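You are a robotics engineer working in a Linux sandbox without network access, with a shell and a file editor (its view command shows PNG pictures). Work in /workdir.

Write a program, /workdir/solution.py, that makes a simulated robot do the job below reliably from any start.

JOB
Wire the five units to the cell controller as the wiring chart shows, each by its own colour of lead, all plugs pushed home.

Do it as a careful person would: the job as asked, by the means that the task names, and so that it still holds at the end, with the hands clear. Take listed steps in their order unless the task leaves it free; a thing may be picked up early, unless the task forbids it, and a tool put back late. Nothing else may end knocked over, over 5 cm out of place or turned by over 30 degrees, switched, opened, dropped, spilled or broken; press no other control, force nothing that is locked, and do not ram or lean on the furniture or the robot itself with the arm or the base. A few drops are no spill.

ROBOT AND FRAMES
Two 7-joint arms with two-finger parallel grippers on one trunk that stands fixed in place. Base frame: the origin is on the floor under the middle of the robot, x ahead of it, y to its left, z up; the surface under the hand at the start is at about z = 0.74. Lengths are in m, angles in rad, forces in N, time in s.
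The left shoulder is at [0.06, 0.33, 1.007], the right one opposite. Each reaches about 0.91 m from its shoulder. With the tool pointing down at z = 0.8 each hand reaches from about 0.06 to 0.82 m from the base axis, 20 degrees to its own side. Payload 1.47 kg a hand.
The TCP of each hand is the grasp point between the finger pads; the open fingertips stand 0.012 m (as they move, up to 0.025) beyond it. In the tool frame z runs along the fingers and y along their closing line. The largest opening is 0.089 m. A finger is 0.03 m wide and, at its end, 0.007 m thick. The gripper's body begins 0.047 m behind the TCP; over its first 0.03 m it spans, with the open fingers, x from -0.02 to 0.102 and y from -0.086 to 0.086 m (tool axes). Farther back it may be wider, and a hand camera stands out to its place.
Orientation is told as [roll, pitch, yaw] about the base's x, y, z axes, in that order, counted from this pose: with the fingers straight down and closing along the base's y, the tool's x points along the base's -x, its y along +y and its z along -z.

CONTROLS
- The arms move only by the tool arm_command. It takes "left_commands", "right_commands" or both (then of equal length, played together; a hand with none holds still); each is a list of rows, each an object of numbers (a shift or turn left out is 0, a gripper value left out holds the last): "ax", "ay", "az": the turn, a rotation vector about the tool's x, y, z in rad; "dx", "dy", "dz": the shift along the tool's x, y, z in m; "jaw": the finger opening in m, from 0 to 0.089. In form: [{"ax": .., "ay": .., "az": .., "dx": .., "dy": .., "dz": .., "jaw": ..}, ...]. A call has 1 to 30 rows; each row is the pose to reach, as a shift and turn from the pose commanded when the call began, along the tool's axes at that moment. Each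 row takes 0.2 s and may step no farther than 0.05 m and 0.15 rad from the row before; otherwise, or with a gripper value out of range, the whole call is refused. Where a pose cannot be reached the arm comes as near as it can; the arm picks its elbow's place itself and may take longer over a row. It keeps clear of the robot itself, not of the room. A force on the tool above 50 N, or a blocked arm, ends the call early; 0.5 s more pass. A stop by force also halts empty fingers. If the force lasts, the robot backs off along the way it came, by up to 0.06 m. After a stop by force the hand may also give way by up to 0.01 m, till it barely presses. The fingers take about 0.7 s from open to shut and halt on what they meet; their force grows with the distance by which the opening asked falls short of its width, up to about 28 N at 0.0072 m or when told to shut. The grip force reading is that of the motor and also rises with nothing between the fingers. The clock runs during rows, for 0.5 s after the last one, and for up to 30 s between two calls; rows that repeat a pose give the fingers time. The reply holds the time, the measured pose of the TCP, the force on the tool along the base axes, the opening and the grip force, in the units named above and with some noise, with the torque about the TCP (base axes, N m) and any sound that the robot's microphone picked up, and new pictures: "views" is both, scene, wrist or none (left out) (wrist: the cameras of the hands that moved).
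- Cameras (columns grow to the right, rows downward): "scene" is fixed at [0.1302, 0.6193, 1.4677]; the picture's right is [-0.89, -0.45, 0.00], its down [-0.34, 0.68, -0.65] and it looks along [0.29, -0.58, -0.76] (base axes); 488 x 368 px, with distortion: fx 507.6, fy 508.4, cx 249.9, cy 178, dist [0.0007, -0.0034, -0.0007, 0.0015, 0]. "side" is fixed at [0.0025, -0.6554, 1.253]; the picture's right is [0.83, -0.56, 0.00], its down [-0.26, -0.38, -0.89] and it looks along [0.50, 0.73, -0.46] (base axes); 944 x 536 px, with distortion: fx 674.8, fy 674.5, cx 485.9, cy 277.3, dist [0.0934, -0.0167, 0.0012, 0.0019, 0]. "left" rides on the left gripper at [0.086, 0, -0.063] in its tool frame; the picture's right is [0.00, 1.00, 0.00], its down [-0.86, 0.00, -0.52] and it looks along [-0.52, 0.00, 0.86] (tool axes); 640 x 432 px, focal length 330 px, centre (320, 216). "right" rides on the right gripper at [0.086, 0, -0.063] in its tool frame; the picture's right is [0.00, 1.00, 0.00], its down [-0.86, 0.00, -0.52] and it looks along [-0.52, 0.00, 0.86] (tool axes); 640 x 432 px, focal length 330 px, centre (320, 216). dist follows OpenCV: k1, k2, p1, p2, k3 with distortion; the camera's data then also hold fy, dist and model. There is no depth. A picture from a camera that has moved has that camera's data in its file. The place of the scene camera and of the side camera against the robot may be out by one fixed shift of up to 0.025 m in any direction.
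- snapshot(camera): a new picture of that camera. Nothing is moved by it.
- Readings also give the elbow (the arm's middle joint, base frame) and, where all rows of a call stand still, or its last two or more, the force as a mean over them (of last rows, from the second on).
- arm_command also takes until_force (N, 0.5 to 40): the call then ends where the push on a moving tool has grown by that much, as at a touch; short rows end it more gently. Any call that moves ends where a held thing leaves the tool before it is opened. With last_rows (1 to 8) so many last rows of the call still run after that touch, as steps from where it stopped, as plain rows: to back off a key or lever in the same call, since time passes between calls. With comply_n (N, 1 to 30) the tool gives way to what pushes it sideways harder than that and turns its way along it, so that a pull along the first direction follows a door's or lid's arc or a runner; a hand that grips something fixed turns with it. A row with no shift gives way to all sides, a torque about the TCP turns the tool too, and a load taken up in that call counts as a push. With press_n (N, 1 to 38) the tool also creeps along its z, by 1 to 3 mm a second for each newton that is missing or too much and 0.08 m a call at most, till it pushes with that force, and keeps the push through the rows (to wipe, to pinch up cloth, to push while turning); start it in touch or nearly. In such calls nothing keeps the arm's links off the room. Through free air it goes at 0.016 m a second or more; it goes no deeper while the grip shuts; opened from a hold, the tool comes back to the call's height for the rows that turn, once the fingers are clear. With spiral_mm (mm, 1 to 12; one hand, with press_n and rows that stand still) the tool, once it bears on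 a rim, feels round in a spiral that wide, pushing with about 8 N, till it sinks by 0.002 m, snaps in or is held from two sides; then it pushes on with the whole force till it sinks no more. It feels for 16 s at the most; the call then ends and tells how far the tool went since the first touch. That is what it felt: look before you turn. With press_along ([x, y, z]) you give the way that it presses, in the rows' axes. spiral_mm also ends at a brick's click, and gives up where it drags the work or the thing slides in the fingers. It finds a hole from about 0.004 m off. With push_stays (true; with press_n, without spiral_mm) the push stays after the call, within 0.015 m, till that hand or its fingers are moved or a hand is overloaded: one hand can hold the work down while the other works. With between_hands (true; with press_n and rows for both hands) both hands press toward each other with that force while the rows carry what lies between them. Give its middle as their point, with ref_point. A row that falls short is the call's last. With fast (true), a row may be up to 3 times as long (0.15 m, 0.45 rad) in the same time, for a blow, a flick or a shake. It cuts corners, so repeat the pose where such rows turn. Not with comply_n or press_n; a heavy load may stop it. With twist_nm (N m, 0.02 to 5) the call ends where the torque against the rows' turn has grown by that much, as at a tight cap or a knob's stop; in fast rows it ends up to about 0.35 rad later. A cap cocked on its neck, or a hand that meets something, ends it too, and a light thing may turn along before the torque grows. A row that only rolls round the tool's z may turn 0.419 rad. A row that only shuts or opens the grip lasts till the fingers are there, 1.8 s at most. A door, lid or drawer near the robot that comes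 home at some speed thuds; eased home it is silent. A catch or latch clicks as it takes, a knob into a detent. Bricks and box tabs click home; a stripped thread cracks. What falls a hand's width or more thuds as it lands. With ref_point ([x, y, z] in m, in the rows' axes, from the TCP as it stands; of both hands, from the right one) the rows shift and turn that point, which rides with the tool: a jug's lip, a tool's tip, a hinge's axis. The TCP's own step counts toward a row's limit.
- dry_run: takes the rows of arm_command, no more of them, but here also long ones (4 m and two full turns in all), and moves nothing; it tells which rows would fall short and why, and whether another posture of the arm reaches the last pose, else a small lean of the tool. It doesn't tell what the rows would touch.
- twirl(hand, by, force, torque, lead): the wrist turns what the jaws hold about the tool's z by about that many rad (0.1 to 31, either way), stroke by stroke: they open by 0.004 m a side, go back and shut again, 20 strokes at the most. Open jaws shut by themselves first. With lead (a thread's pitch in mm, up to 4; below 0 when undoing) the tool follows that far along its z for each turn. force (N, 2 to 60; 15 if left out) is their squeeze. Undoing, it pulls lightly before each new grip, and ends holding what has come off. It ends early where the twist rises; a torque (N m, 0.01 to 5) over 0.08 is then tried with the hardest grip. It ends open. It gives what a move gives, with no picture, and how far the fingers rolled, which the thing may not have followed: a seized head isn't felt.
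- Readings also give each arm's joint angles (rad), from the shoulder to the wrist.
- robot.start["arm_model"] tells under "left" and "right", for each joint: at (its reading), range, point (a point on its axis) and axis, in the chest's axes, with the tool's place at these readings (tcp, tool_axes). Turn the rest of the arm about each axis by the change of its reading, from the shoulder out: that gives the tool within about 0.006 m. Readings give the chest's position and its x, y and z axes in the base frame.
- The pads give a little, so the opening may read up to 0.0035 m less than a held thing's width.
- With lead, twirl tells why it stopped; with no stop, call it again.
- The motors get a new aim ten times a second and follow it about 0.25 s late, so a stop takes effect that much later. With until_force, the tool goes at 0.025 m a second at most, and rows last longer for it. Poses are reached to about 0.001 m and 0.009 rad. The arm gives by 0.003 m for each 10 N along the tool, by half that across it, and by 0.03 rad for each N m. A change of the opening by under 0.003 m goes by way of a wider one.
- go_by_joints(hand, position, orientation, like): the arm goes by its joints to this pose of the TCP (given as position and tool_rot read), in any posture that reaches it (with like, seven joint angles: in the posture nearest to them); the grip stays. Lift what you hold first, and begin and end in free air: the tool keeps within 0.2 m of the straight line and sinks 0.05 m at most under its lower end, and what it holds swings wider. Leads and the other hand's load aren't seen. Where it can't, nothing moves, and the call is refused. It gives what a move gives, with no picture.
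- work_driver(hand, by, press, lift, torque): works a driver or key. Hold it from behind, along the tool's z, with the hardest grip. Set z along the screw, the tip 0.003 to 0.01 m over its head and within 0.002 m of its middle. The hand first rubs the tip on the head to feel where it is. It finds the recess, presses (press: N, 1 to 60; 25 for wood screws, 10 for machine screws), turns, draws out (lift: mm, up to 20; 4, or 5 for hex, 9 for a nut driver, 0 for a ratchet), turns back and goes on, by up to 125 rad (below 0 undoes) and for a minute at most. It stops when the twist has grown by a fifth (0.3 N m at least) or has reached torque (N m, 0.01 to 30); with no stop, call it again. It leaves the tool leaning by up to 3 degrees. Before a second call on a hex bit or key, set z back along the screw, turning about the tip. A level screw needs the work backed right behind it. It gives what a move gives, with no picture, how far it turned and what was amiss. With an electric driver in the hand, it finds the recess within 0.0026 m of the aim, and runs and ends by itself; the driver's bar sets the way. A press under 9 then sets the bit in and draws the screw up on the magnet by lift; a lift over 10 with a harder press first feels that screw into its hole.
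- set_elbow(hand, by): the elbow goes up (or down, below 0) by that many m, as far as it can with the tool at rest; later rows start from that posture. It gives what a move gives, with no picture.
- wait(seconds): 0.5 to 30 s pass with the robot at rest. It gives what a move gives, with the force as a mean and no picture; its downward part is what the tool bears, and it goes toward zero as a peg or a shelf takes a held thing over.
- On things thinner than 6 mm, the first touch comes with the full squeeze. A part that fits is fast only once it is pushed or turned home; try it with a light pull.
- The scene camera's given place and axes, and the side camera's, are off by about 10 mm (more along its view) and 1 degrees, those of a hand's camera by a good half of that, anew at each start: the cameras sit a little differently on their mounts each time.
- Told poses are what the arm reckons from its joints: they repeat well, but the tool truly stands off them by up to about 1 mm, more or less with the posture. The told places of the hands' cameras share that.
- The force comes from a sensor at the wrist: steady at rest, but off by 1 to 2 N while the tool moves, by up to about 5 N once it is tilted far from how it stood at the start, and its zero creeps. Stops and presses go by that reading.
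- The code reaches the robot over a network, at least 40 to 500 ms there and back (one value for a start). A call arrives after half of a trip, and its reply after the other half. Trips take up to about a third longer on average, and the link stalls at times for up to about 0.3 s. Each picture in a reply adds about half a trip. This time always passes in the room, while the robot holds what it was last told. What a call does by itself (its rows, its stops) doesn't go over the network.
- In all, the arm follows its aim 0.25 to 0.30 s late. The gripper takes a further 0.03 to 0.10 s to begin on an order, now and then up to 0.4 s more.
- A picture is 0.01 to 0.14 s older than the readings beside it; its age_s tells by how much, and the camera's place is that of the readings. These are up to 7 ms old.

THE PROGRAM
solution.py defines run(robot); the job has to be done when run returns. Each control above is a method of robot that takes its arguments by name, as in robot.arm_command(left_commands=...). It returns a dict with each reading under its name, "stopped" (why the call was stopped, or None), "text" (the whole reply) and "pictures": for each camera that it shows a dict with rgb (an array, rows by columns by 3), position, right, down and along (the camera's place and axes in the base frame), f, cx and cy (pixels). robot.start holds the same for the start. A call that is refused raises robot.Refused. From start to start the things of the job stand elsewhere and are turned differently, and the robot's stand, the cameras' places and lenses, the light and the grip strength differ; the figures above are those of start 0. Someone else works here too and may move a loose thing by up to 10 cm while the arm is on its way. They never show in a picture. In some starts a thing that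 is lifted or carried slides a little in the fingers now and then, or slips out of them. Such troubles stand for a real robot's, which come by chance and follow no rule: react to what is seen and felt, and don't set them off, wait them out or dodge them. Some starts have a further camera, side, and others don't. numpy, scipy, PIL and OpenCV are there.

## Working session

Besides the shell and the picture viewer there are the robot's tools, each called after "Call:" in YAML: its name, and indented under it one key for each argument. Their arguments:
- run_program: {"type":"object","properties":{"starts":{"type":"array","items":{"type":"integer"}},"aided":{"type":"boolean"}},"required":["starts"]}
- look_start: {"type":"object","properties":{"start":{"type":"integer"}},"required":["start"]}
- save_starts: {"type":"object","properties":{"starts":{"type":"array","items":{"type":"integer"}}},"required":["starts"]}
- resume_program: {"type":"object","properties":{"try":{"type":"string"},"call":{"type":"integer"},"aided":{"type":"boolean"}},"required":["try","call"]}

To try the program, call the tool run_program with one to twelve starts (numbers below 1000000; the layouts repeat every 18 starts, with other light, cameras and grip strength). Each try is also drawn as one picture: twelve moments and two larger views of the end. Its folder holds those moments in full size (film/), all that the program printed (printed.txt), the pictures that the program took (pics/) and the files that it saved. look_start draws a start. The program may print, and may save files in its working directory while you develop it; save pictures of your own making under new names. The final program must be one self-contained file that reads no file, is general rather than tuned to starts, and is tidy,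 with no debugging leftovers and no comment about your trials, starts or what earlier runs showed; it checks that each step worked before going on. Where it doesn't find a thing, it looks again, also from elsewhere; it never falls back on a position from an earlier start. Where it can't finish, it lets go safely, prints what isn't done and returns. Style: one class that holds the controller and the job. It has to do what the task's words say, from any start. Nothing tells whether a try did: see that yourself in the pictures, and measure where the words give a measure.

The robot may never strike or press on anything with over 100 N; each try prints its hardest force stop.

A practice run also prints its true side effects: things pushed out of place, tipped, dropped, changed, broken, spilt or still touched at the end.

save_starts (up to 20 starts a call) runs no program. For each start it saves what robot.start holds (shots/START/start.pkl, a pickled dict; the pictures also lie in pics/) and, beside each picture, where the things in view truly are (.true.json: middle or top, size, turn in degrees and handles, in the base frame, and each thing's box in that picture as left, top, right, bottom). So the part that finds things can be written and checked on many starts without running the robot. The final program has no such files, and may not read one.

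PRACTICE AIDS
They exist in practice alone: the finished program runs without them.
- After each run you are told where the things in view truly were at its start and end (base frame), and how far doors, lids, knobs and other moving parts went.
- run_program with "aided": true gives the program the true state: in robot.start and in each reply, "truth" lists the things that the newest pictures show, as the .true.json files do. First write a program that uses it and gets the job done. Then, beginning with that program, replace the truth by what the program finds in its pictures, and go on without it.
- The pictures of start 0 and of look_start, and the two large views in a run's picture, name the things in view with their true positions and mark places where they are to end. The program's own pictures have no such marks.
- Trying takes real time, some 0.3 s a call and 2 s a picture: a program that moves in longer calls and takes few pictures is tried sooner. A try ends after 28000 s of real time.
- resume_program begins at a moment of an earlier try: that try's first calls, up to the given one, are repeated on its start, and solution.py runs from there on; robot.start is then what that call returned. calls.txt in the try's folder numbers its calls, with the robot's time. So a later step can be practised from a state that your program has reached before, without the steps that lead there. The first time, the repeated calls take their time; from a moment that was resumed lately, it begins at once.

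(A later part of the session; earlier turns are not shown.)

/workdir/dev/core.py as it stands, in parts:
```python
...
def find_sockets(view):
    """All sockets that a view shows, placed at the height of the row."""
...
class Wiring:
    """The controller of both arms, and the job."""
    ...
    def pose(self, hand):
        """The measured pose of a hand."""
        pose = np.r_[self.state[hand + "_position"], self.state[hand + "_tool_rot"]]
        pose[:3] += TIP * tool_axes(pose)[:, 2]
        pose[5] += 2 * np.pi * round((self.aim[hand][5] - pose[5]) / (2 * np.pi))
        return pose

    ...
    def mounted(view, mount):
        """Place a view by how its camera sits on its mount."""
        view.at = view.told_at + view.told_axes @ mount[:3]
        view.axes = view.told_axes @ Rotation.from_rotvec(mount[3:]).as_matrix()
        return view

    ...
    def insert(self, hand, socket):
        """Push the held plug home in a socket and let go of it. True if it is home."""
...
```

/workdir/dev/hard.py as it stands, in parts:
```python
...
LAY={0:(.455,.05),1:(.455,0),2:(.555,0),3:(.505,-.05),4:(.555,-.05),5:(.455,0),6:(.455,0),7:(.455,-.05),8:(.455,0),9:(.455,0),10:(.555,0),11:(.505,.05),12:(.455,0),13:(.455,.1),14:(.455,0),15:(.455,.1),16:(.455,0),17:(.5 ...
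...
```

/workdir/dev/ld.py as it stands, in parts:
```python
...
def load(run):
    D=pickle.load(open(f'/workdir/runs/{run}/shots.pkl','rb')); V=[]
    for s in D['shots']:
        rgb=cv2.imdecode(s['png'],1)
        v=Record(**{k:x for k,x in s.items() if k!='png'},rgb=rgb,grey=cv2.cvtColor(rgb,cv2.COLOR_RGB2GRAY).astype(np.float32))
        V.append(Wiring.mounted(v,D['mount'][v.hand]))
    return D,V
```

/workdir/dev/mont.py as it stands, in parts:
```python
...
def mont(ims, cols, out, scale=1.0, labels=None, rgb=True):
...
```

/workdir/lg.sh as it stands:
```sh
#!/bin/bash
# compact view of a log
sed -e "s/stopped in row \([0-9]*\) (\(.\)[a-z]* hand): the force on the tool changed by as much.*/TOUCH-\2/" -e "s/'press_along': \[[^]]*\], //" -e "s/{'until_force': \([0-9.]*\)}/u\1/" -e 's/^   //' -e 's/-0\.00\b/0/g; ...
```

```bash
cd /workdir && cat dev/ld.py dev/pl.py dev/mont.py dev/hard.py; ls runs/011_start7 runs/011_start7/film
```

```text
import pickle, sys, numpy as np, cv2
sys.path.insert(0,'/workdir/dev')
from core import *
from mont import mont
def load(run):
    D=pickle.load(open(f'/workdir/runs/{run}/shots.pkl','rb')); V=[]
    for s in D['shots']:
        rgb=cv2.imdecode(s['png'],1)
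        v=Record(**{k:x for k,x in s.items() if k!='png'},rgb=rgb,grey=cv2.cvtColor(rgb,cv2.COLOR_RGB2GRAY).astype(np.float32))
        V.append(Wiring.mounted(v,D['mount'][v.hand]))
    return D,V
from ev import *
MAP={'blue':(0,2),'green':(3,7),'yellow':(1,4),'white':(5,9),'red':(6,8)}
def full(D):
    w=job(D); w.heights={}; w.misses=[]; w.in_work=None; w.held={}
    w.leads=[Record(colour=c,sockets=dict(zip(HANDS,[w.sockets[k] for k in ks])),flat=c=='blue',loose=[],setbacks=0) for c,ks in MAP.items()]
    return w
def draw(w):
    top=np.max(list(w.heights.values()),0)
    COL={'red':(255,0,0),'yellow':(255,220,0),'green':(0,200,0),'blue':(0,100,255),'white':(255,255,255)}
    a=np.clip(sum((w.heights[c]>0)[...,None]*np.array(COL[c])*0.8 for c in COL),0,255).astype(np.uint8)
    b=cv2.applyColorMap((np.clip(top/0.025,0,1)*255).astype(np.uint8),cv2.COLORMAP_TURBO)[...,::-1]
    return [i[::-1,::-1][:,70:610] for i in(a,b)]
if __name__=='__main__':
  ims=[]
  for r in sys.argv[1:]:
    D,V=load(r); w=full(D); G=groups(V,'look')[0]; w.views_from=lambda *a:G
    t=time.time(); w.look(); st=w.next_step(); ims+=draw(w); mont(ims,2,'/workdir/tmp/a.png',1.5)
    print(r,time.time()-t,st.act.__name__,st.lead.colour,{h:(g.pose.round(3).tolist(),round(g.cost,2)) for h,g in st.grasps.items()},[a.colour[0]+b.colour[0] for a in w.leads for b in w.leads if a is not b and w.lies_on(a,b)])
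    print('   ',[(p.colour[0],round(p.at[2]-TABLE,4),round(p.match,2),[int(x) for x in w.clutter(p)]) for l in w.leads for p in l.loose if p.pitch or any(w.clutter(p))])
    if st.act.__name__=='shift':
        (h,g),=st.grasps.items(); w.held={h:0}; w.aim={h:g.pose}; w.grip=lambda *a:0.015; w.holds=lambda h:False; w.let_go=lambda h:0
        w.feel=lambda goals,f:print('    goal',{h:(q-[w.face,w.middle,TABLE,0,0,0]).round(3).tolist() for h,q in goals.items()})
        w.lay_down(st.lead,[p.at[:2] for p in st.lead.loose if p is not g.plug][0])
import sys, cv2, numpy as np
def mont(ims, cols, out, scale=1.0, labels=None, rgb=True):
    h=max(i.shape[0] for i in ims); w=max(i.shape[1] for i in ims)
    T=[]
    for k,i in enumerate(ims):
        if i.ndim==2: i=np.dstack([i]*3)
        t=np.zeros((h,w,3),np.uint8); t[:i.shape[0],:i.shape[1]]=i
        if scale!=1: t=cv2.resize(t,None,fx=scale,fy=scale,interpolation=cv2.INTER_CUBIC if scale>1 else cv2.INTER_AREA)
        if labels is not None: cv2.putText(t,str(labels[k]),(4,16),0,0.5,(255,0,255),1,cv2.LINE_AA)
        T.append(t)
    while len(T)%cols: T.append(np.zeros_like(T[0]))
    M=np.vstack([np.hstack(T[i:i+cols]) for i in range(0,len(T),cols)])
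    cv2.imwrite(out,M[:,:,::-1] if rgb else M)
import sys,json; sys.path.insert(0,'/workdir/dev')
from core import *
LAY={0:(.455,.05),1:(.455,0),2:(.555,0),3:(.505,-.05),4:(.555,-.05),5:(.455,0),6:(.455,0),7:(.455,-.05),8:(.455,0),9:(.455,0),10:(.555,0),11:(.505,.05),12:(.455,0),13:(.455,.1),14:(.455,0),15:(.455,.1),16:(.455,0),17:(.505,.05)}
OFF=[0.27,0.185,0.092,0.046,0,-0.046,-0.092,-0.175,-0.25,-0.325]
def fake(s):
    w=Wiring.__new__(Wiring); fx,y=LAY[s]
    w.sockets=[Record(at=np.array([fx,y+o,0.78]),is_port=abs(o)<0.1,flat=k in(0,2),filled=False) for k,o in enumerate(OFF)]
    w.face,w.middle=fx,y-0.0275
    return w
if __name__=='__main__':
  for s in range(18):
    w=fake(s); T={}
    for c in('scene','left','right','side'):
        try: t=json.load(open(f'/workdir/shots/{s}/pics/000_{c}.true.json'))['things']
        except: continue
        for p in t:
            if 'plug' in p['name']: T[(p['name'].split()[0],abs(p['yaw'])<90)]=p
    out=[]
    for c in('blue','green','yellow','white','red'):
        r=[]
        for h,l in(('left',True),('right',False)):
            p=T.get((c,l))
            if p is None: r.append((9,'?')); continue
            g=w.plan_grasp(h,Record(at=np.array(p['centre'])+[0,0,.0005],heading=np.radians(p['yaw']+90),pitch=0))
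            r.append((g.cost,'%.0f,%.0f:%.0f°%s'%((w.face-p['centre'][0])*1000,(p['centre'][1]-LAY[s][1])*1000,abs(np.degrees(g.pose[3])),'' if w.box_gap(g.pose)>0.002 else '(%.0f)'%(w.box_gap(g.pose)*1000))))
        if min(r)[0]>0.1: out.append(c[0]+' '+r[0][1]+' | '+r[1][1])
    print(s,'   '.join(out))
runs/011_start7:
calls.txt
film
film.png
log.txt
pics
printed.txt
shots.pkl
solution.py

runs/011_start7/film:
00_0s.png
01_38s.png
02_78s.png
03_103s.png
04_129s.png
05_180s.png
06_257s.png
07_330s.png
08_409s.png
09_516s.png
10_721s.png
11_834s.png
```

```bash
cd /workdir && ./lg.sh runs/011_start7/log.txt 330 | awk '/== t512/,/== t543/' | grep -v -E "TRUTH|FOUND"; ./lg.sh runs/011_start7/log.txt 330 | awk '/== t600/,/== t615/' | grep -v -E "TRUTH|FOUND"
```

```text
== t512 wire yellow left roll 0 cost 0 right roll 0 cost .08 [('y(192,253','000'),('y(214,-17','000')]
#260 dry every row is in reach
#261 dry every row is in reach
#262 t520.4 l(.2626 .1710 .8809|.01 0 1.53)F[-.3,.3,-.4] w0.0224 j7 -1.67 r(.2423 -.2478 .8795|0 -.01 -1.63)F[.1,.6,.1] w0.0218 j7 -1.47   
#263 t521.9 l(.2625 .1714 .8316|.01 0 1.52)F[-.3,.6,-.2] w0.0224 j7 -1.69 r(.2419 -.2477 .8301|0 0 -1.62)F[.0,.7,.2] w0.0218 j7 -1.47   
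  SECOND left [.1,-.7,.0] .95
  SECOND right [-.8,.4,.0] .94
#266 t524.9 r(.2411 -.2470 .7829|0 0 -1.62)F[.0,.6,.0] w0.0218 j7 -1.32   
#267 t526.0 r(.2411 -.2474 .7778|0 0 -1.62)F[.1,.7,-.1] w0.0218 j7 -1.33 u8  
  TAKE right False .0218 None
#268 t527.4 l(.2628 .1712 .8316|.01 0 1.52)F[-.3,.5,-.1] w0.0224 j7 -1.69   
#269 t528.7 l(.2525 .1713 .8810|0 0 1.52)F[-.3,.5,-.4] w0.0224 j7 -1.66   
#270 t530.0 r(.2411 -.2474 .7778|0 0 -1.62)F[.0,.6,.0] w0.0218 j7 -1.33   
#271 t531.3 r(.2410 -.2466 .8251|0 0 -1.62)F[.0,.3,.0] w0.0218 j7 -1.33   
#272 t532.6 r(.2311 -.2473 .8798|0 0 -1.62)F[-.1,.4,-.1] w0.0218 j7 -1.31   
#273 t536.7 l(.3856 .0620 .9510|.01 .45 .11)F[-.4,.6,-.2] w0.0887 j7 -2.38 r(.3851 -.2184 .9497|0 .45 -.10)F[.2,.7,-.4] w0.0884 j7 -2.85   
#276 t540.1 l(.3155 .2419 .9711|0 .25 .25)F[-.4,.5,-.4] w0.0887 j7 -2.98 r(.3150 -.3977 .9694|0 .25 -.25)F[.2,.5,.1] w0.0884 j7 -2.98   
#279 t543.4 l(.2255 .0811 .9311|.01 -.10 0)F[-.2,.4,.1] w0.0887 j7 -2.69 r(.2254 -.2378 .9298|0 -.10 0)F[.5,.7,-.2] w0.0884 j7 -2.69   
== t543 shift yellow left roll 0 cost 0 [('y(192,253','000'),('y(213,-17','000')]
== t600 wire yellow left roll 0 cost 0 right roll 0 cost 0 [('y(168,505','000'),('y(191,79,','000')]
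#310 dry every row is in reach
#311 dry right hand would fall short: row 5 (row 5: the arm would meet the other arm; short by .064 m and .0 rad; no clear posture reaches the last pose from here; it does with the tool turned by [.017,.262,.0] rad about the base ax
#312 t607.6 l(.3856 .0611 .9494|0 .45 .10)F[-.4,.3,-.3] w0.0887 j7 -2.48 r(.3850 -.2176 .9498|0 .45 -.10)F[.0,.4,.1] w0.0884 j7 -2.85   
#315 t611.6 l(.3163 .2415 .9697|0 .25 .25)F[-.5,.6,-.3] w0.0887 j7 -2.91 r(.3151 -.3978 .9697|0 .25 -.26)F[-.3,.4,.1] w0.0884 j7 -3.00   
#318 t614.9 l(.2252 .0820 .9295|0 -.10 0)F[-.4,.5,.0] w0.0887 j7 -2.69 r(.2257 -.2371 .9299|0 -.10 -.01)F[.2,.4,.3] w0.0884 j7 -2.68   
== t615 shift yellow left roll 0 cost 0 [('y(168,505','000'),('y(191,79,','000')]
```

```bash
cd /workdir && grep -E "TRUTH|==|TAKE.*False|SECOND.*None|INSERT" runs/011_start0/log.txt | cut -c1-330
```

```text
  TRUTH b(238,238,7 h91 p0) b(227,-194,7 h-89 p0) g(112,290,7 h84 p0) g(120,-138,7 h-80 p0) r(99,174,7 h93 p0) r(78,-255,7 h-87 p0) w(76,270,7 h95 p0) w(36,-157,7 h-85 p0) y(169,161,7 h90 p0) y(171,-268,7 h-90 p0)
== t44 shift white left roll 0 cost 0.00 [('w(75,270,', '000'), ('w(35,-157', '000')]
  TRUTH b(238,238,7 h91 p0) b(227,-194,7 h-89 p0) g(115,294,7 h79 p0) g(120,-134,7 h-83 p0) r(103,278,7 h68 p0) r(92,-147,7 h-82 p0) w(219,640,7 h100 p0) w(99,232,9 h-62 p-7) y(169,161,7 h90 p0) y(171,-268,7 h-90 p0)
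== t110 shift white left roll 0 cost 0.00 [('w(99,232,', '110'), ('w(219,638', '000')]
  TRUTH b(238,238,7 h91 p0) b(227,-194,7 h-89 p0) g(116,295,7 h79 p0) g(120,-134,7 h-83 p0) r(103,279,7 h70 p0) r(92,-147,7 h-82 p0) w(221,640,7 h107 p0) w(99,230,9 h-62 p-6) y(169,161,7 h90 p0) y(171,-268,7 h-90 p0)
== t158 shift white left roll 0 cost 0.00 [('w(98,231,', '110'), ('w(221,641', '000'), ('w(219,620', '000')]
  TRUTH b(238,238,7 h91 p0) b(227,-194,7 h-89 p0) g(115,295,7 h79 p0) g(120,-134,7 h-84 p0) r(103,279,7 h73 p0) r(92,-147,7 h-82 p0) w(221,639,7 h107 p0) w(98,229,9 h-63 p-6) y(169,161,7 h90 p0) y(171,-268,7 h-90 p0)
== t206 wire yellow left roll 0 cost 0.00 right roll 0 cost 0.00 [('y(169,-26', '000'), ('y(169,162', '000')]
  TRUTH y(64,267,87 h0 p0) y(40,27,40 h0 p0)
  INSERT right True
  TRUTH y(38,211,40 h0 p0) y(16,27,41 h0 p-2)
  INSERT left True
  TRUTH b(238,238,7 h91 p0) b(227,-194,7 h-89 p0) g(115,295,7 h79 p0) g(120,-134,7 h-84 p0) r(103,279,7 h73 p0) r(92,-147,7 h-82 p0) w(221,639,7 h107 p0) w(98,229,9 h-63 p-6) y(16,212,41 h0 p-2) y(16,27,41 h0 p-2)
== t308 shift red left roll 0 cost 0.45 [('r(104,279', '110'), ('r(104,279', '110'), ('r(92,-146', '110')]
  TAKE left False 0.0224 None
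  TRUTH b(238,238,7 h91 p0) b(227,-194,7 h-89 p0) g(115,295,7 h80 p0) g(120,-134,7 h-84 p0) r(103,279,7 h73 p0) r(92,-147,7 h-82 p0) w(221,639,7 h107 p0) w(98,228,9 h-63 p-6) y(16,212,41 h0 p-2) y(16,27,41 h0 p-2)
== t343 shift red left roll 0 cost 0.80 [('r(103,279', '110'), ('r(103,279', '110'), ('r(92,-145', '110')]
  TAKE left False 0.0216 None
  TRUTH b(238,238,7 h91 p0) b(227,-194,7 h-89 p0) g(115,295,7 h80 p0) g(120,-134,7 h-84 p0) r(103,279,7 h73 p0) r(92,-147,7 h-82 p0) w(221,639,7 h107 p0) w(98,228,9 h-63 p-6) y(16,212,41 h0 p-2) y(16,27,41 h0 p-2)
== t377 shift red right roll 0 cost 0.45 [('r(103,279', '111'), ('r(92,-146', '110')]
  TRUTH b(238,238,7 h91 p0) b(227,-194,7 h-89 p0) g(115,295,7 h80 p0) g(121,-134,7 h-85 p0) r(97,124,7 h78 p0) r(90,-300,7 h-90 p0) w(195,488,7 h98 p0) w(89,76,9 h-58 p-8) y(16,212,41 h0 p-2) y(16,27,41 h0 p-2)
== t434 shift red right roll 0 cost 0.00 [('r(89,-298', '000'), ('r(97,125,', '111')]
  TRUTH b(238,238,7 h91 p0) b(227,-194,7 h-89 p0) g(115,295,7 h80 p0) g(121,-134,7 h-85 p0) r(91,-57,7 h79 p0) r(80,-483,7 h-90 p0) w(176,309,7 h96 p0) w(82,-105,10 h-56 p-8) y(16,212,41 h0 p-2) y(16,27,41 h0 p-2)
== t488 shift red right roll 0 cost 0.00 [('r(78,-482', '000'), ('r(78,-482', '000'), ('r(90,-57,', '111')]
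  TRUTH b(238,238,7 h91 p0) b(227,-194,7 h-89 p0) g(115,295,7 h80 p0) g(115,-132,7 h-80 p0) r(107,113,10 h12 p-1) r(25,-163,7 h6 p0) w(167,202,7 h97 p0) w(28,-195,9 h-51 p-5) y(16,212,41 h0 p-2) y(16,27,40 h0 p-1)
== t573 wire blue left roll 5 cost 0.20 right roll 0 cost 0.00 [('b(238,237', '000'), ('b(226,-19', '000')]
  TRUTH b(65,360,88 h1 p0) b(38,119,40 h0 p0)
  INSERT right True
  TRUTH b(37,296,41 h0 p0) b(14,119,41 h0 p-1)
  INSERT left True
  TRUTH b(14,297,41 h0 p-2) b(14,119,40 h0 p-1) g(115,295,7 h80 p0) g(115,-132,7 h-80 p0) r(107,113,10 h12 p-1) r(25,-163,7 h6 p0) w(167,202,7 h97 p0) w(28,-195,9 h-51 p-5) y(16,212,41 h0 p-2) y(16,27,40 h0 p0)
== t676 shift green right roll 0 cost 0.00 [('g(115,295', '111'), ('g(114,-13', '100')]
  TRUTH b(14,297,41 h0 p-2) b(14,119,40 h0 p-1) g(122,233,7 h84 p0) g(140,-194,8 h-93 p-1) r(107,113,10 h12 p-2) r(25,-163,7 h5 p0) w(166,202,7 h97 p0) w(29,-196,9 h-53 p-5) y(16,212,41 h0 p-2) y(16,27,40 h0 p0)
== t726 wire green left roll 0 cost 0.00 right roll 0 cost 0.00 [('g(122,233', '000'), ('g(139,-19', '000')]
  TRUTH g(39,72,40 h0 p0) g(65,-166,88 h0 p0)
  INSERT left True
  TRUTH g(16,73,41 h0 p-2) g(38,-147,40 h0 p0)
  INSERT right True
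  TRUTH b(14,297,41 h1 p-1) b(14,119,40 h2 p-1) g(16,73,41 h0 p-2) g(15,-148,41 h0 p-2) r(86,95,10 h21 p-9) r(25,-164,7 h3 p0) w(174,191,7 h85 p0) w(27,-199,9 h-50 p-5) y(16,211,40 h3 p-1) y(16,27,40 h0 p0)
== t813 shift red left roll 0 cost 0.45 [('r(23,-162', '111'), ('r(86,95,1', '110')]
  TRUTH b(17,295,40 h6 p0) b(14,119,40 h0 p0) g(17,75,40 h-5 p0) g(19,-145,40 h-7 p1) r(159,519,8 h87 p0) r(108,97,15 h-82 p2) w(241,247,7 h117 p0) w(14,-78,7 h-85 p0) y(16,212,40 h1 p0) y(16,28,40 h-1 p1)
== t891 shift red left roll 0 cost 0.00 [('r(159,519', '000'), ('r(107,98,', '111')]
```

```bash
cd /workdir && cat > dev/lay.py <<'E'
import json,numpy as np,sys
sys.path.insert(0,'/workdir/dev')
from hard import LAY
for s in range(18):
  for off in (0,):
    fx,y=LAY[s]; mid=y-0.0275; T={}
    for c in('scene','left','right','side'):
        try: t=json.load(open(f'/workdir/shots/{s}/pics/000_{c}.true.json'))['things']
        except: continue
        for p in t:
            if 'plug' in p['name']: T[(p['name'].split()[0],abs(p['yaw'])<90)]=p
    out=[]
    for c in('white','red','green','yellow','blue'):
        r=[]
        for l in(True,False):
            p=T.get((c,l))
            r.append('?' if p is None else '%3.0f,%4.0f%s'%((fx-p['centre'][0])*1000,(p['centre'][1]-mid)*1000,'' if p['centre'][2]<0.7485 else '^'))
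        out.append(c[0]+' '+'|'.join(r))
    print('%2d'%s,'%.3f %6.3f'%(fx,mid),'  '.join(out))
E
python3 dev/lay.py; sed -n 264,268p runs/011_start7/calls.txt | cut -c1-600
```

```text
 0 0.455  0.023 w  76, 270| 36,-156  r  99, 175| 78,-254  g 112, 290|120,-138  y 169, 162|171,-268  b 238, 239|227,-194
 1 0.455 -0.028 w  51, 178| 14,-250  r  90, 200| 97,-228  g  94, 367|137, -60  y 184, 190|201,-239  b 213, 262|221,-172
 2 0.555 -0.028 w 107, 310| 33,-114  r 110, 134| 57,-292  g 191, 328|140, -98  y 123, 196|171,-226  b 230, 226|216,-208
 3 0.505 -0.077 w  83, 244| 71,-184  r  95, 160|163,-262  g 119, 286|183,-132  y 172, 118| 72,-296  b 166, 368|219, -63
 4 0.555 -0.077 w 116, 268| 13,-149  r 136, 150| 25,-264  g  33, 380| 16, -50  y 187, 280|195,-149  b 224, 292|238,-142
 5 0.455 -0.028 w  71, 178| 37,-250  r 120, 266|121,-158  g  59, 349|159, -64  y 139, 354|203, -72  b 201, 158|179,-273
 6 0.455 -0.028 w  57, 231| 57,-198  r  19, 234|115,-184  g  85, 320| 30,-100  y 158, 182|229,-242  b 226, 322|227,-112
 7 0.455 -0.077 w  66, 351| 44, -78  r  99, 158|130,-270  g 136, 355|150, -74  y 192, 254|214,-174  b 246, 278|247,-156
 8 0.455 -0.028 w  66, 210| 62,-220  r  16,  94| 45,-334  g 135, 230|153,-194  y  60, 322|172, -92  b 207, 340|239, -92
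 9 0.455 -0.028 w  71, 118| 10,-306  r  92, 304|108,-126  g  19, 176| 58,-252  y 243, 154|217,-269  b 150, 365|219, -62
10 0.555 -0.028 w  77, 172| 36,-256  r  23, 252| 20,-178  g  60, 359| 41, -70^  y 189, 110|102,-312  b 163, 356|203, -76
11 0.505  0.023 w  10, 245| 33,-184  r  31, 145|137,-272  g 152, 277|136,-152  y 213, 274|174,-154  b 198, 358|225, -74
12 0.455 -0.028 w  46, 228| 59,-198  r  90, 138|110,-288  g  15, 222|143,-184  y  84, 320| 15,-103  b 241, 330|245,-103
13 0.455  0.073 w  52, 273| 43,-156  r  25, 126| 44,-302  g 123, 282|127,-148  y 195, 160|176,-270  b 234, 236|229,-198
14 0.455 -0.028 w  96, 258| 34,-168  r   8, 128| 22,-302  g 122, 338|122, -88  y 207, 288|194,-140  b 193, 156|223,-275
15 0.455  0.073 w  48, 156|114,-268  r  20, 324| 41,-106  g 123, 344|113, -84  y 158, 178|169,-252  b 215, 218|224,-214
16 0.455 -0.028 w  69, 178| 41,-250  r  88, 110| 94,-320  g 148, 260|204,-164  y 217, 148|184,-269  b 239, 270|237,-162
17 0.505  0.023 w  17, 224|132,-186  r 129, 314|107,-116  g  47, 323| 14,-105  y 194, 239|230,-190  b 203, 376|242, -55
264 522.3 s snapshot
265 522.9 s snapshot
266 524.9 s arm_command
267 526.0 s arm_command
268 527.4 s arm_command
```

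```bash
cd /workdir && python3 - <<'E'
import sys; sys.path.insert(0,'dev')
import cv2,numpy as np
from mont import mont
ims=[]
for s in range(18):
    im=cv2.imread(f'shots/{s}/pics/000_scene.png')[:,:,::-1]
    ims.append(im)
mont(ims[:9],3,'tmp/a.png',1.2,labels=list(range(9)))
mont(ims[9:],3,'tmp/b.png',1.2,labels=list(range(9,18)))
E
```

```text
(no output)
```

View /workdir/tmp/a.png

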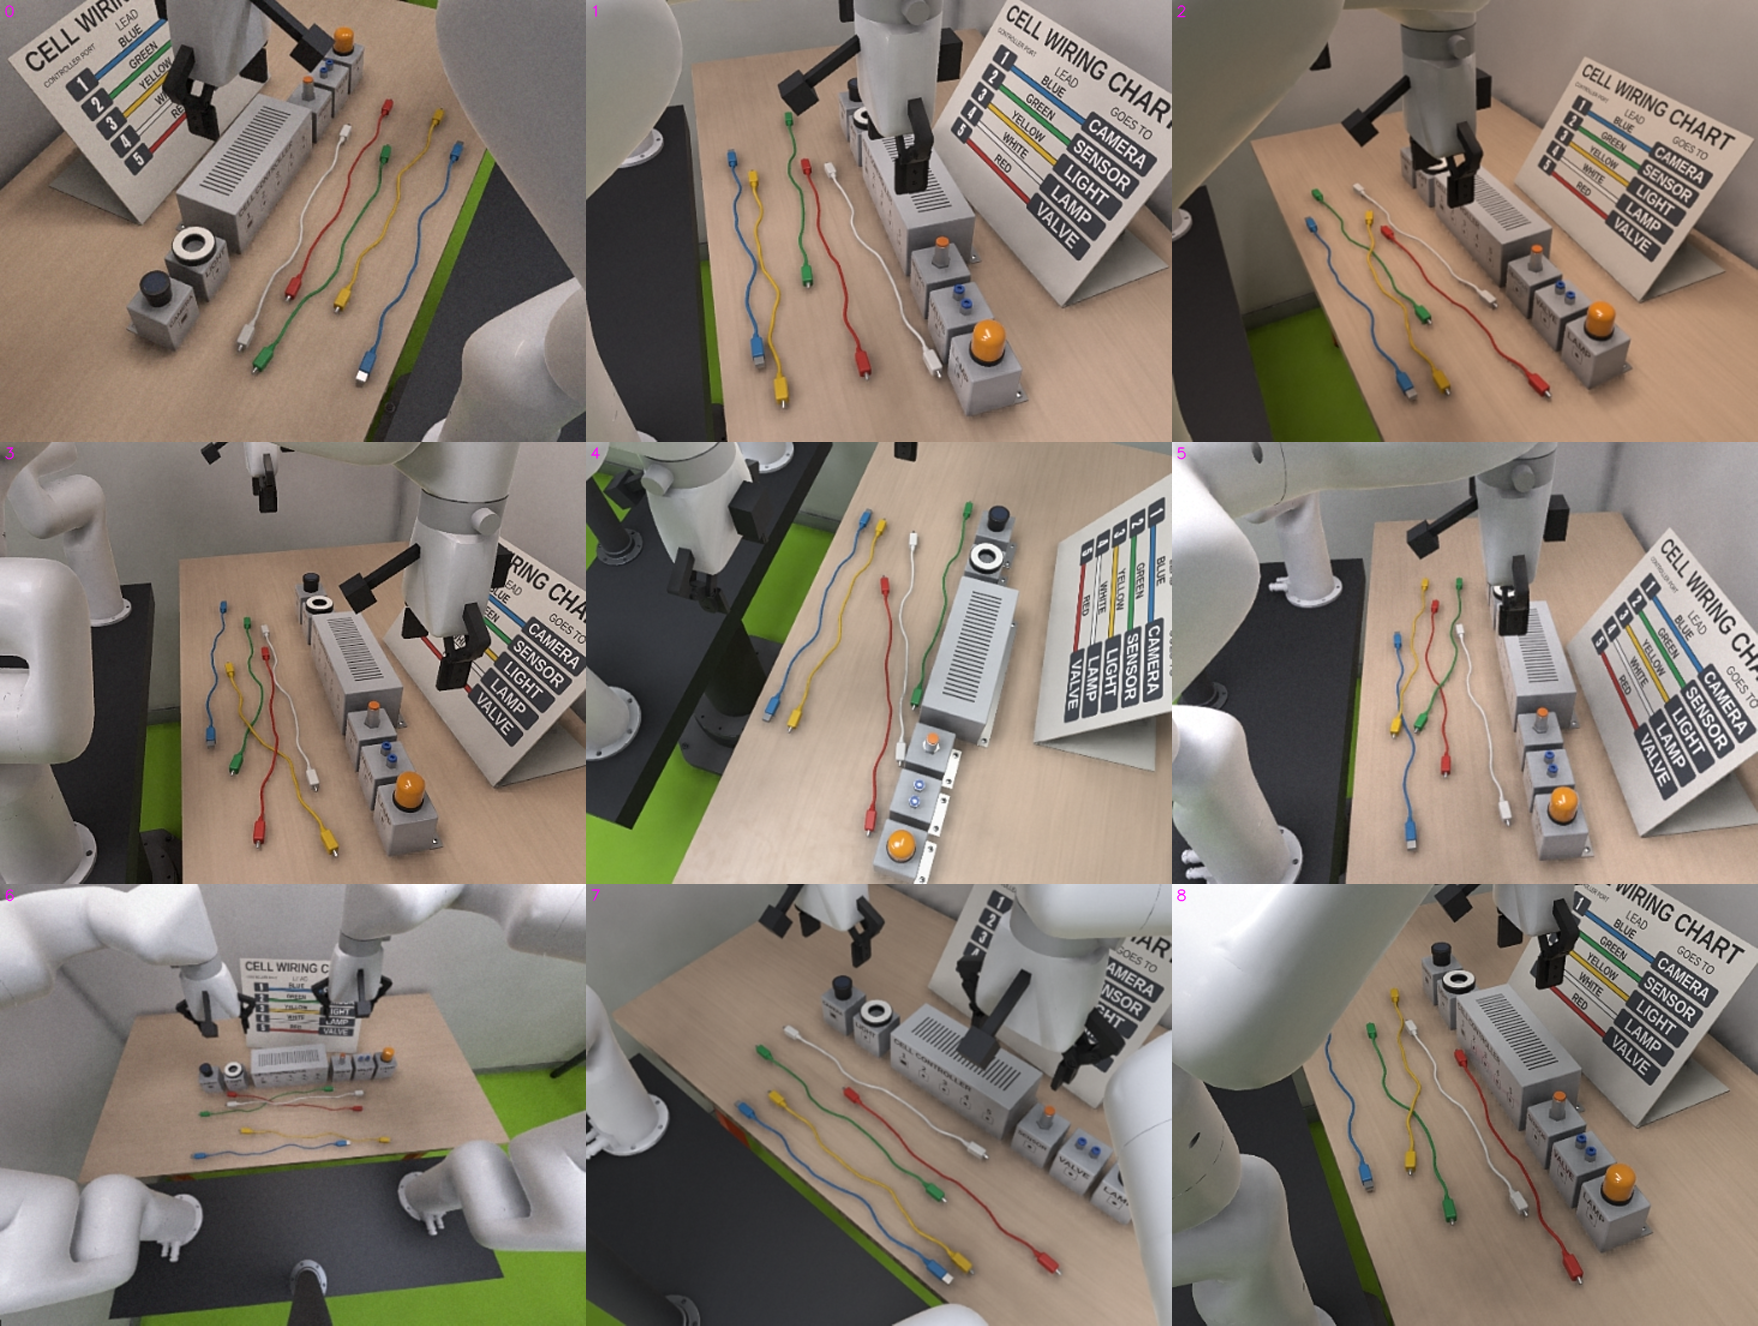

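View /workdir/tmp/b.png

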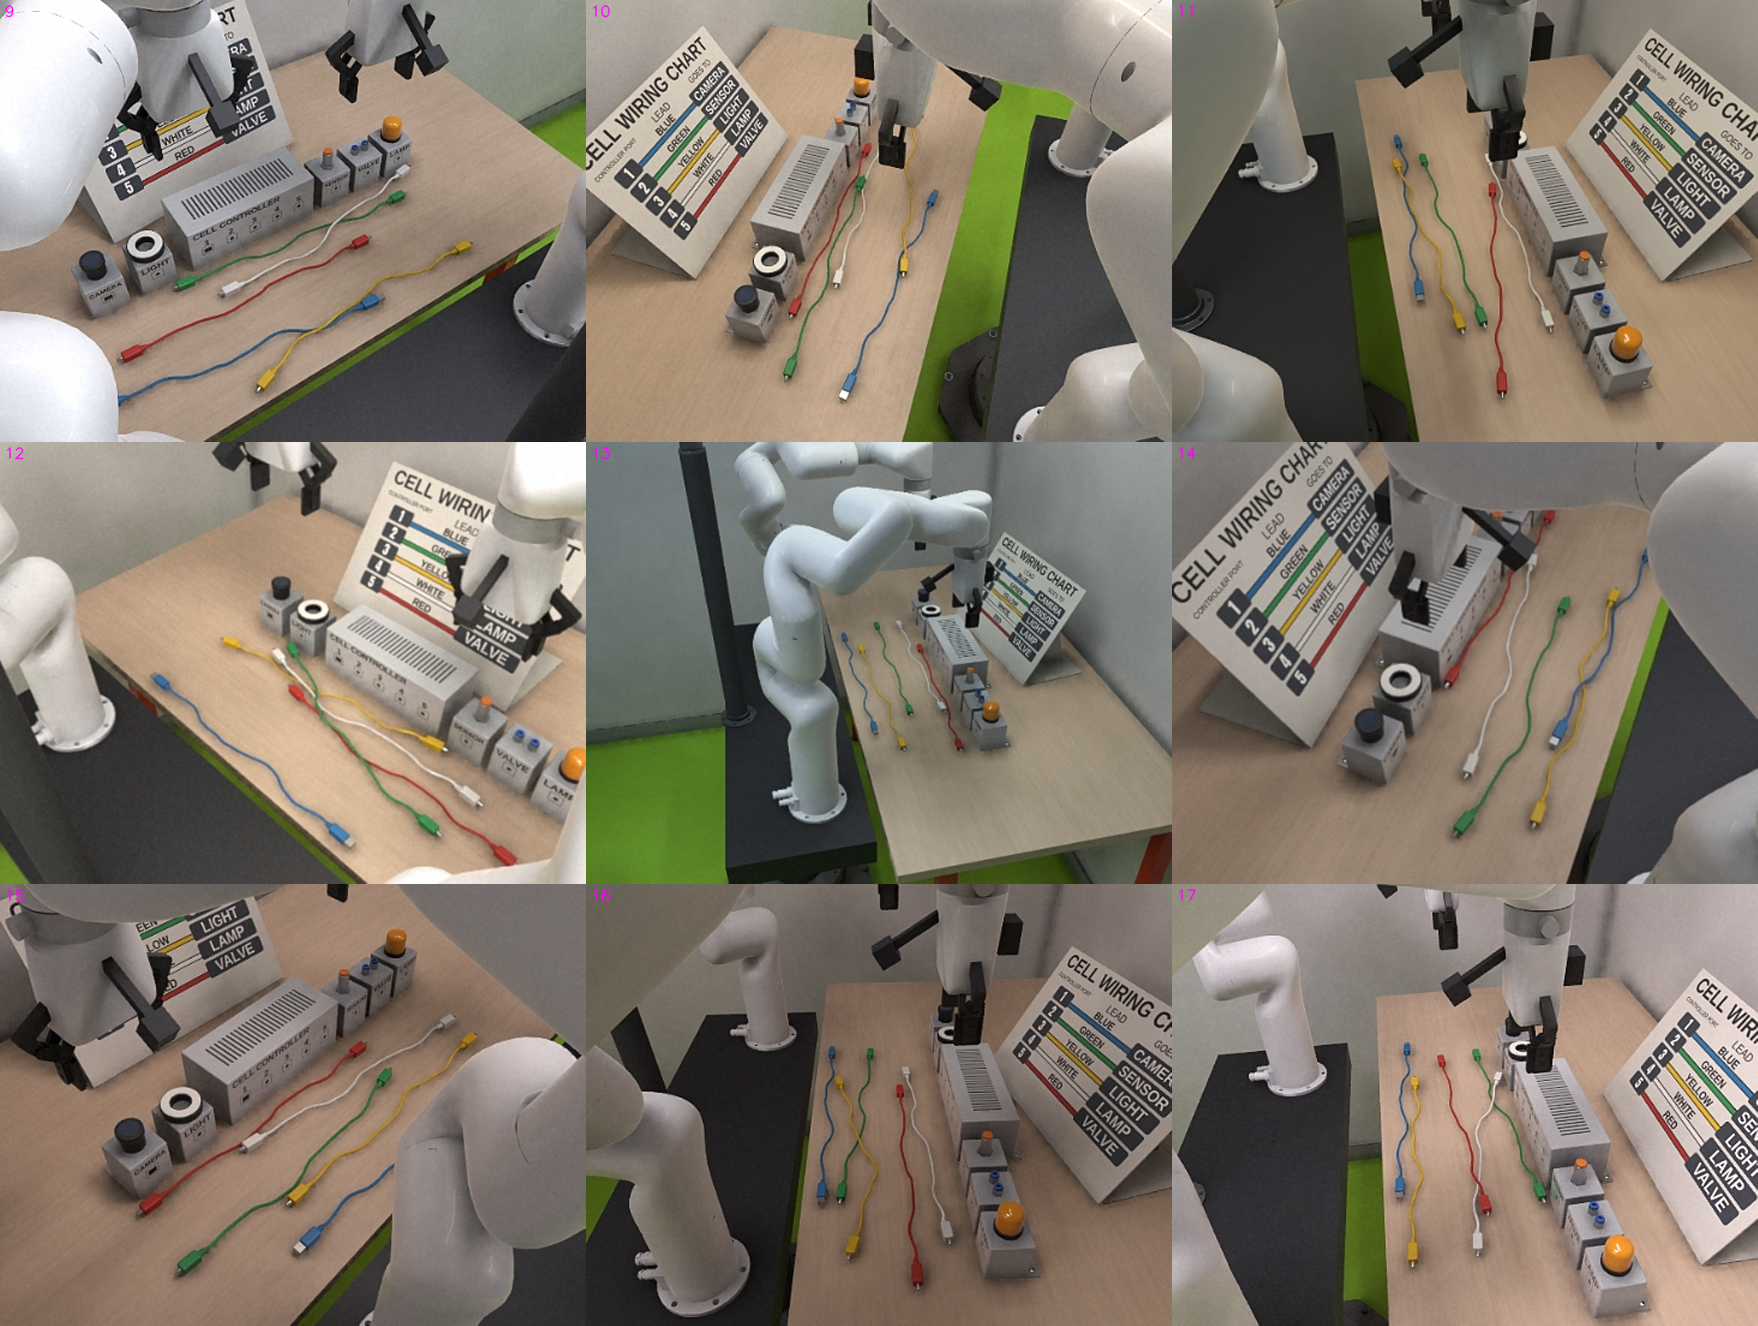

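```bash
cd /workdir && ./lg.sh runs/011_start14/log.txt 260 | head -20; cat dev/ev.py | head -40; python3 - <<'E'
import sys; sys.path.insert(0,'dev')
from ld import *
D,V=load('011_start14')
for v in V:
    Wiring.mounted(v,np.zeros(6))
    S=find_sockets(v); print(v.hand,v.pose.round(2),[(round(s.at[0],3),round(s.at[1],3),round(s.score,2)) for s in sorted(S,key=lambda s:-s.at[1])])
print([(a.round(3),f) for a,f in D['sockets']],D['mount'])
mont([v.rgb[::-1,::-1] for v in V],4,'tmp/a.png',0.7)
E
```

```text
#1 t1.5 l(.3598 .2198 .9954|0 0 0)F[.0,-.1,-.2] w0.0888 j7 -2.58 {'hand': 'left'}  
#2 t3.3 r(.3600 -.2204 .9949|0 0 0)F[.0,-.3,-.4] w0.0888 j7 -2.59 {'hand': 'right'}  
#3 t5.5 l(.4002 .1403 1.0297|0 -.60 0)F[-.2,-.7,.0] w0.0888 j7 -2.16 r(.4001 -.1396 1.0305|0 -.60 0)F[.8,-.5,-.3] w0.0888 j7 -2.15   
#6 t8.5 l(.3201 .2199 .9705|0 -.20 0)F[.0,-.2,-.1] w0.0888 j7 -2.43 r(.3199 -.2194 .9706|0 -.20 0)F[.8,.2,-.2] w0.0888 j7 -2.42   
#9 t16.1 l(.3482 .1627 .8992|0 -.25 .59)F[.1,-.3,-.2] w0.0888 j7 -1.70 r(.3497 -.1373 .9005|0 -.25 -.60)F[.6,.0,-.2] w0.0888 j7 -1.64   
#12 t20.0 l(.3485 .2026 .8994|0 -.25 -.40)F[-.1,.0,.1] w0.0888 j7 -2.80 r(.3486 -.1774 .9007|0 -.25 .40)F[.4,.3,-.6] w0.0888 j7 -2.75   
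#15 t23.2 l(.3584 .1426 .8702|.01 -.40 -.01)F[-.1,-.2,.0] w0.0888 j7 -2.07 r(.3592 -.1179 .8705|0 -.40 0)F[-.1,-.8,-.8] w0.0888 j7 -2.01   
#18 t26.2 l(.3588 .2530 .8703|.01 -.40 -.01)F[.3,.3,-.5] w0.0888 j7 -2.40 r(.3585 -.2281 .8706|0 -.40 0)F[.3,.0,-.7] w0.0888 j7 -2.32   
  SOCKETS 7 .4563 .0859
Traceback (most recent call last):
  File "solution.py",line 996,in run
 try: d.run()
      ~~~~~^^
  File "solution.py",line 900,in run
 self.read_chart(self.survey())
 ~~~~~~~~~~~~~~~^^^^^^^^^^^^^^^
  File "solution.py",line 968,in read_chart
 s.leads=[Record(colour=c,sockets=dict(zip(HANDS,[s.sockets[k] for k in ks])),flat=c=='blue',loose=[],setbacks=0) for c,ks in MAP.items()]
                                                  ~~~~~~~~~^^^
IndexError: list index out of range
import sys,time; sys.path.insert(0,'/workdir/dev')
from ld import *
def job(D):
    w=Wiring.__new__(Wiring); P=np.array([a for a,f in D['sockets']])
    w.sockets=[Record(at=a,flat=f,filled=False,is_port=(abs(P[:,1]-a[1])<0.06).sum()>1) for a,f in D['sockets']]
    w.face,w.middle=np.median(P[:,0]),P[[0,-1],1].mean(); w.edge,w.ends=-np.inf,(-np.inf,np.inf); return w
def groups(V,tag):
    G=[];last=None
    for k,v in enumerate(V):
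        if v.tag==tag:
            if last!=k-1 or len(G[-1])==6: G.append([])
            G[-1].append(v); last=k
    return G
def truth(views):
    T=[]
    for v in views:
        for t in v.truth or []:
            if 'plug' in t['name']:
                p=Record(colour=t['name'].split()[0],at=np.array(t['centre']),heading=np.radians(t['yaw']+90),tilt=t['tilt'])
                if all(q.colour!=p.colour or np.linalg.norm(p.at-q.at)>0.01 for q in T): T.append(p)
    return T
def err(p,T):
    t=min([t for t in T if t.colour==p.colour],key=lambda t:np.linalg.norm(t.at-p.at),default=None)
    if t is None: return 'no truth',None
    e=turn(0,0,t.heading).T@(p.at-t.at)*1000
    return '%s m%.2f v%d (%.1f %.1f %.1f h%.0f p%.0f/%d)'%(p.colour[0],p.match,p.views,*e,np.degrees((p.heading-t.heading+np.pi)%(2*np.pi)-np.pi),np.degrees(p.pitch),t.tilt-90),t
if __name__=='__main__':
  for r in sys.argv[1:]:
    D,V=load(r); w=job(D)
    for G in groups(V,'look'):
        if w.edge<0: w.find_edges([w.painted(v) for v in G]); print('edge',round(w.face-w.edge,3),np.round(np.array(w.ends)-w.middle,3))
        t0=time.time(); G=[w.painted(v) for v in G]; t1=time.time()
        S={h:w.slice_at(G,h) for h in LEVELS}; t2=time.time()
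        P=[p for c in TONES for p in w.find_plugs(G,S,c,c=='blue')]; T=truth(G)
        E=[err(p,T) for p in P]
        print(r,G[0].n,'t %.1f %.1f %.1f'%(t1-t0,t2-t1,time.time()-t2),' '.join(e[0] for e,p in zip(E,P) if p.colour=='white' or p.match<0.8 or e[1] is None or np.linalg.norm(p.at-e[1].at)>0.003+0.002*p.flat or abs(np.sin((p.heading-e[1].heading)/2))>0.04),len(P),'MISSED',[(t.colour,t.at.tolist()) for t in T if t.at[2]<0.775 and not any(e[1] is t for e in E)])
left [ 0.4   0.14  1.03  0.   -0.6   0.  ] []
right [ 0.4  -0.14  1.03 -0.   -0.6  -0.  ] []
left [ 0.32  0.22  0.97  0.   -0.2  -0.  ] [(np.float64(0.449), np.float64(0.272), 0.86), (np.float64(0.449), np.float64(0.189), 0.8), (np.float64(0.449), np.float64(0.098), 0.92), (np.float64(0.449), np.float64(0.054), 0.9), (np.float64(0.449), np.float64(0.009), 0.92), (np.float64(0.449), np.float64(-0.036), 0.9), (np.float64(0.449), np.float64(-0.081), 0.89)]
right [ 0.32 -0.22  0.97  0.   -0.2  -0.  ] [(np.float64(0.443), np.float64(0.076), 0.92), (np.float64(0.443), np.float64(0.033), 0.88), (np.float64(0.444), np.float64(-0.011), 0.87), (np.float64(0.444), np.float64(-0.098), 0.85), (np.float64(0.446), np.float64(-0.248), 0.8)]
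left [ 0.35  0.16  0.9   0.   -0.25  0.59] [(np.float64(0.448), np.float64(0.268), 0.9), (np.float64(0.448), np.float64(0.186), 0.83), (np.float64(0.448), np.float64(0.095), 0.91), (np.float64(0.448), np.float64(0.051), 0.85)]
right [ 0.35 -0.14  0.9   0.   -0.25 -0.6 ] [(np.float64(0.446), np.float64(-0.31), 0.8)]
left [ 0.35  0.2   0.9   0.   -0.25 -0.4 ] [(np.float64(0.45), np.float64(0.272), 0.9), (np.float64(0.45), np.float64(0.189), 0.82), (np.float64(0.449), np.float64(0.099), 0.89), (np.float64(0.449), np.float64(0.055), 0.83), (np.float64(0.449), np.float64(-0.034), 0.87), (np.float64(0.449), np.float64(-0.077), 0.9), (np.float64(0.449), np.float64(-0.156), 0.87)]
right [ 0.35 -0.18  0.9   0.   -0.25  0.4 ] [(np.float64(0.44), np.float64(0.157), 0.85), (np.float64(0.441), np.float64(0.072), 0.91), (np.float64(0.443), np.float64(-0.099), 0.79)]
left [ 0.36  0.14  0.87  0.01 -0.4  -0.  ] [(np.float64(0.449), np.float64(0.269), 0.9), (np.float64(0.449), np.float64(0.186), 0.84), (np.float64(0.448), np.float64(0.097), 0.89), (np.float64(0.448), np.float64(0.052), 0.85), (np.float64(0.448), np.float64(0.008), 0.84), (np.float64(0.448), np.float64(-0.036), 0.8)]
right [ 0.36 -0.12  0.87  0.   -0.4   0.  ] [(np.float64(0.44), np.float64(0.074), 0.82)]
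left [ 0.36  0.25  0.87  0.   -0.4  -0.  ] [(np.float64(0.448), np.float64(0.272), 0.89), (np.float64(0.448), np.float64(0.19), 0.82), (np.float64(0.447), np.float64(0.101), 0.89), (np.float64(0.447), np.float64(0.057), 0.83)]
right [ 0.36 -0.23  0.87  0.   -0.4   0.  ] []
[(array([0.453, 0.271, 0.78 ]), np.True_), (array([0.453, 0.186, 0.781]), np.False_), (array([0.456, 0.092, 0.779]), np.True_), (array([0.454, 0.048, 0.782]), np.False_), (array([ 0.463, -0.004,  0.776]), np.False_), (array([ 0.457, -0.046,  0.781]), np.False_), (array([ 0.463, -0.099,  0.776]), np.False_)] {'left': array([-0.00070644,  0.00215042, -0.00503287, -0.00442733, -0.00360123,
       -0.0114421 ]), 'right': array([-0.05010714,  0.00946124,  0.06325139, -0.01794457,  0.18570142,
       -0.01561381])}
```

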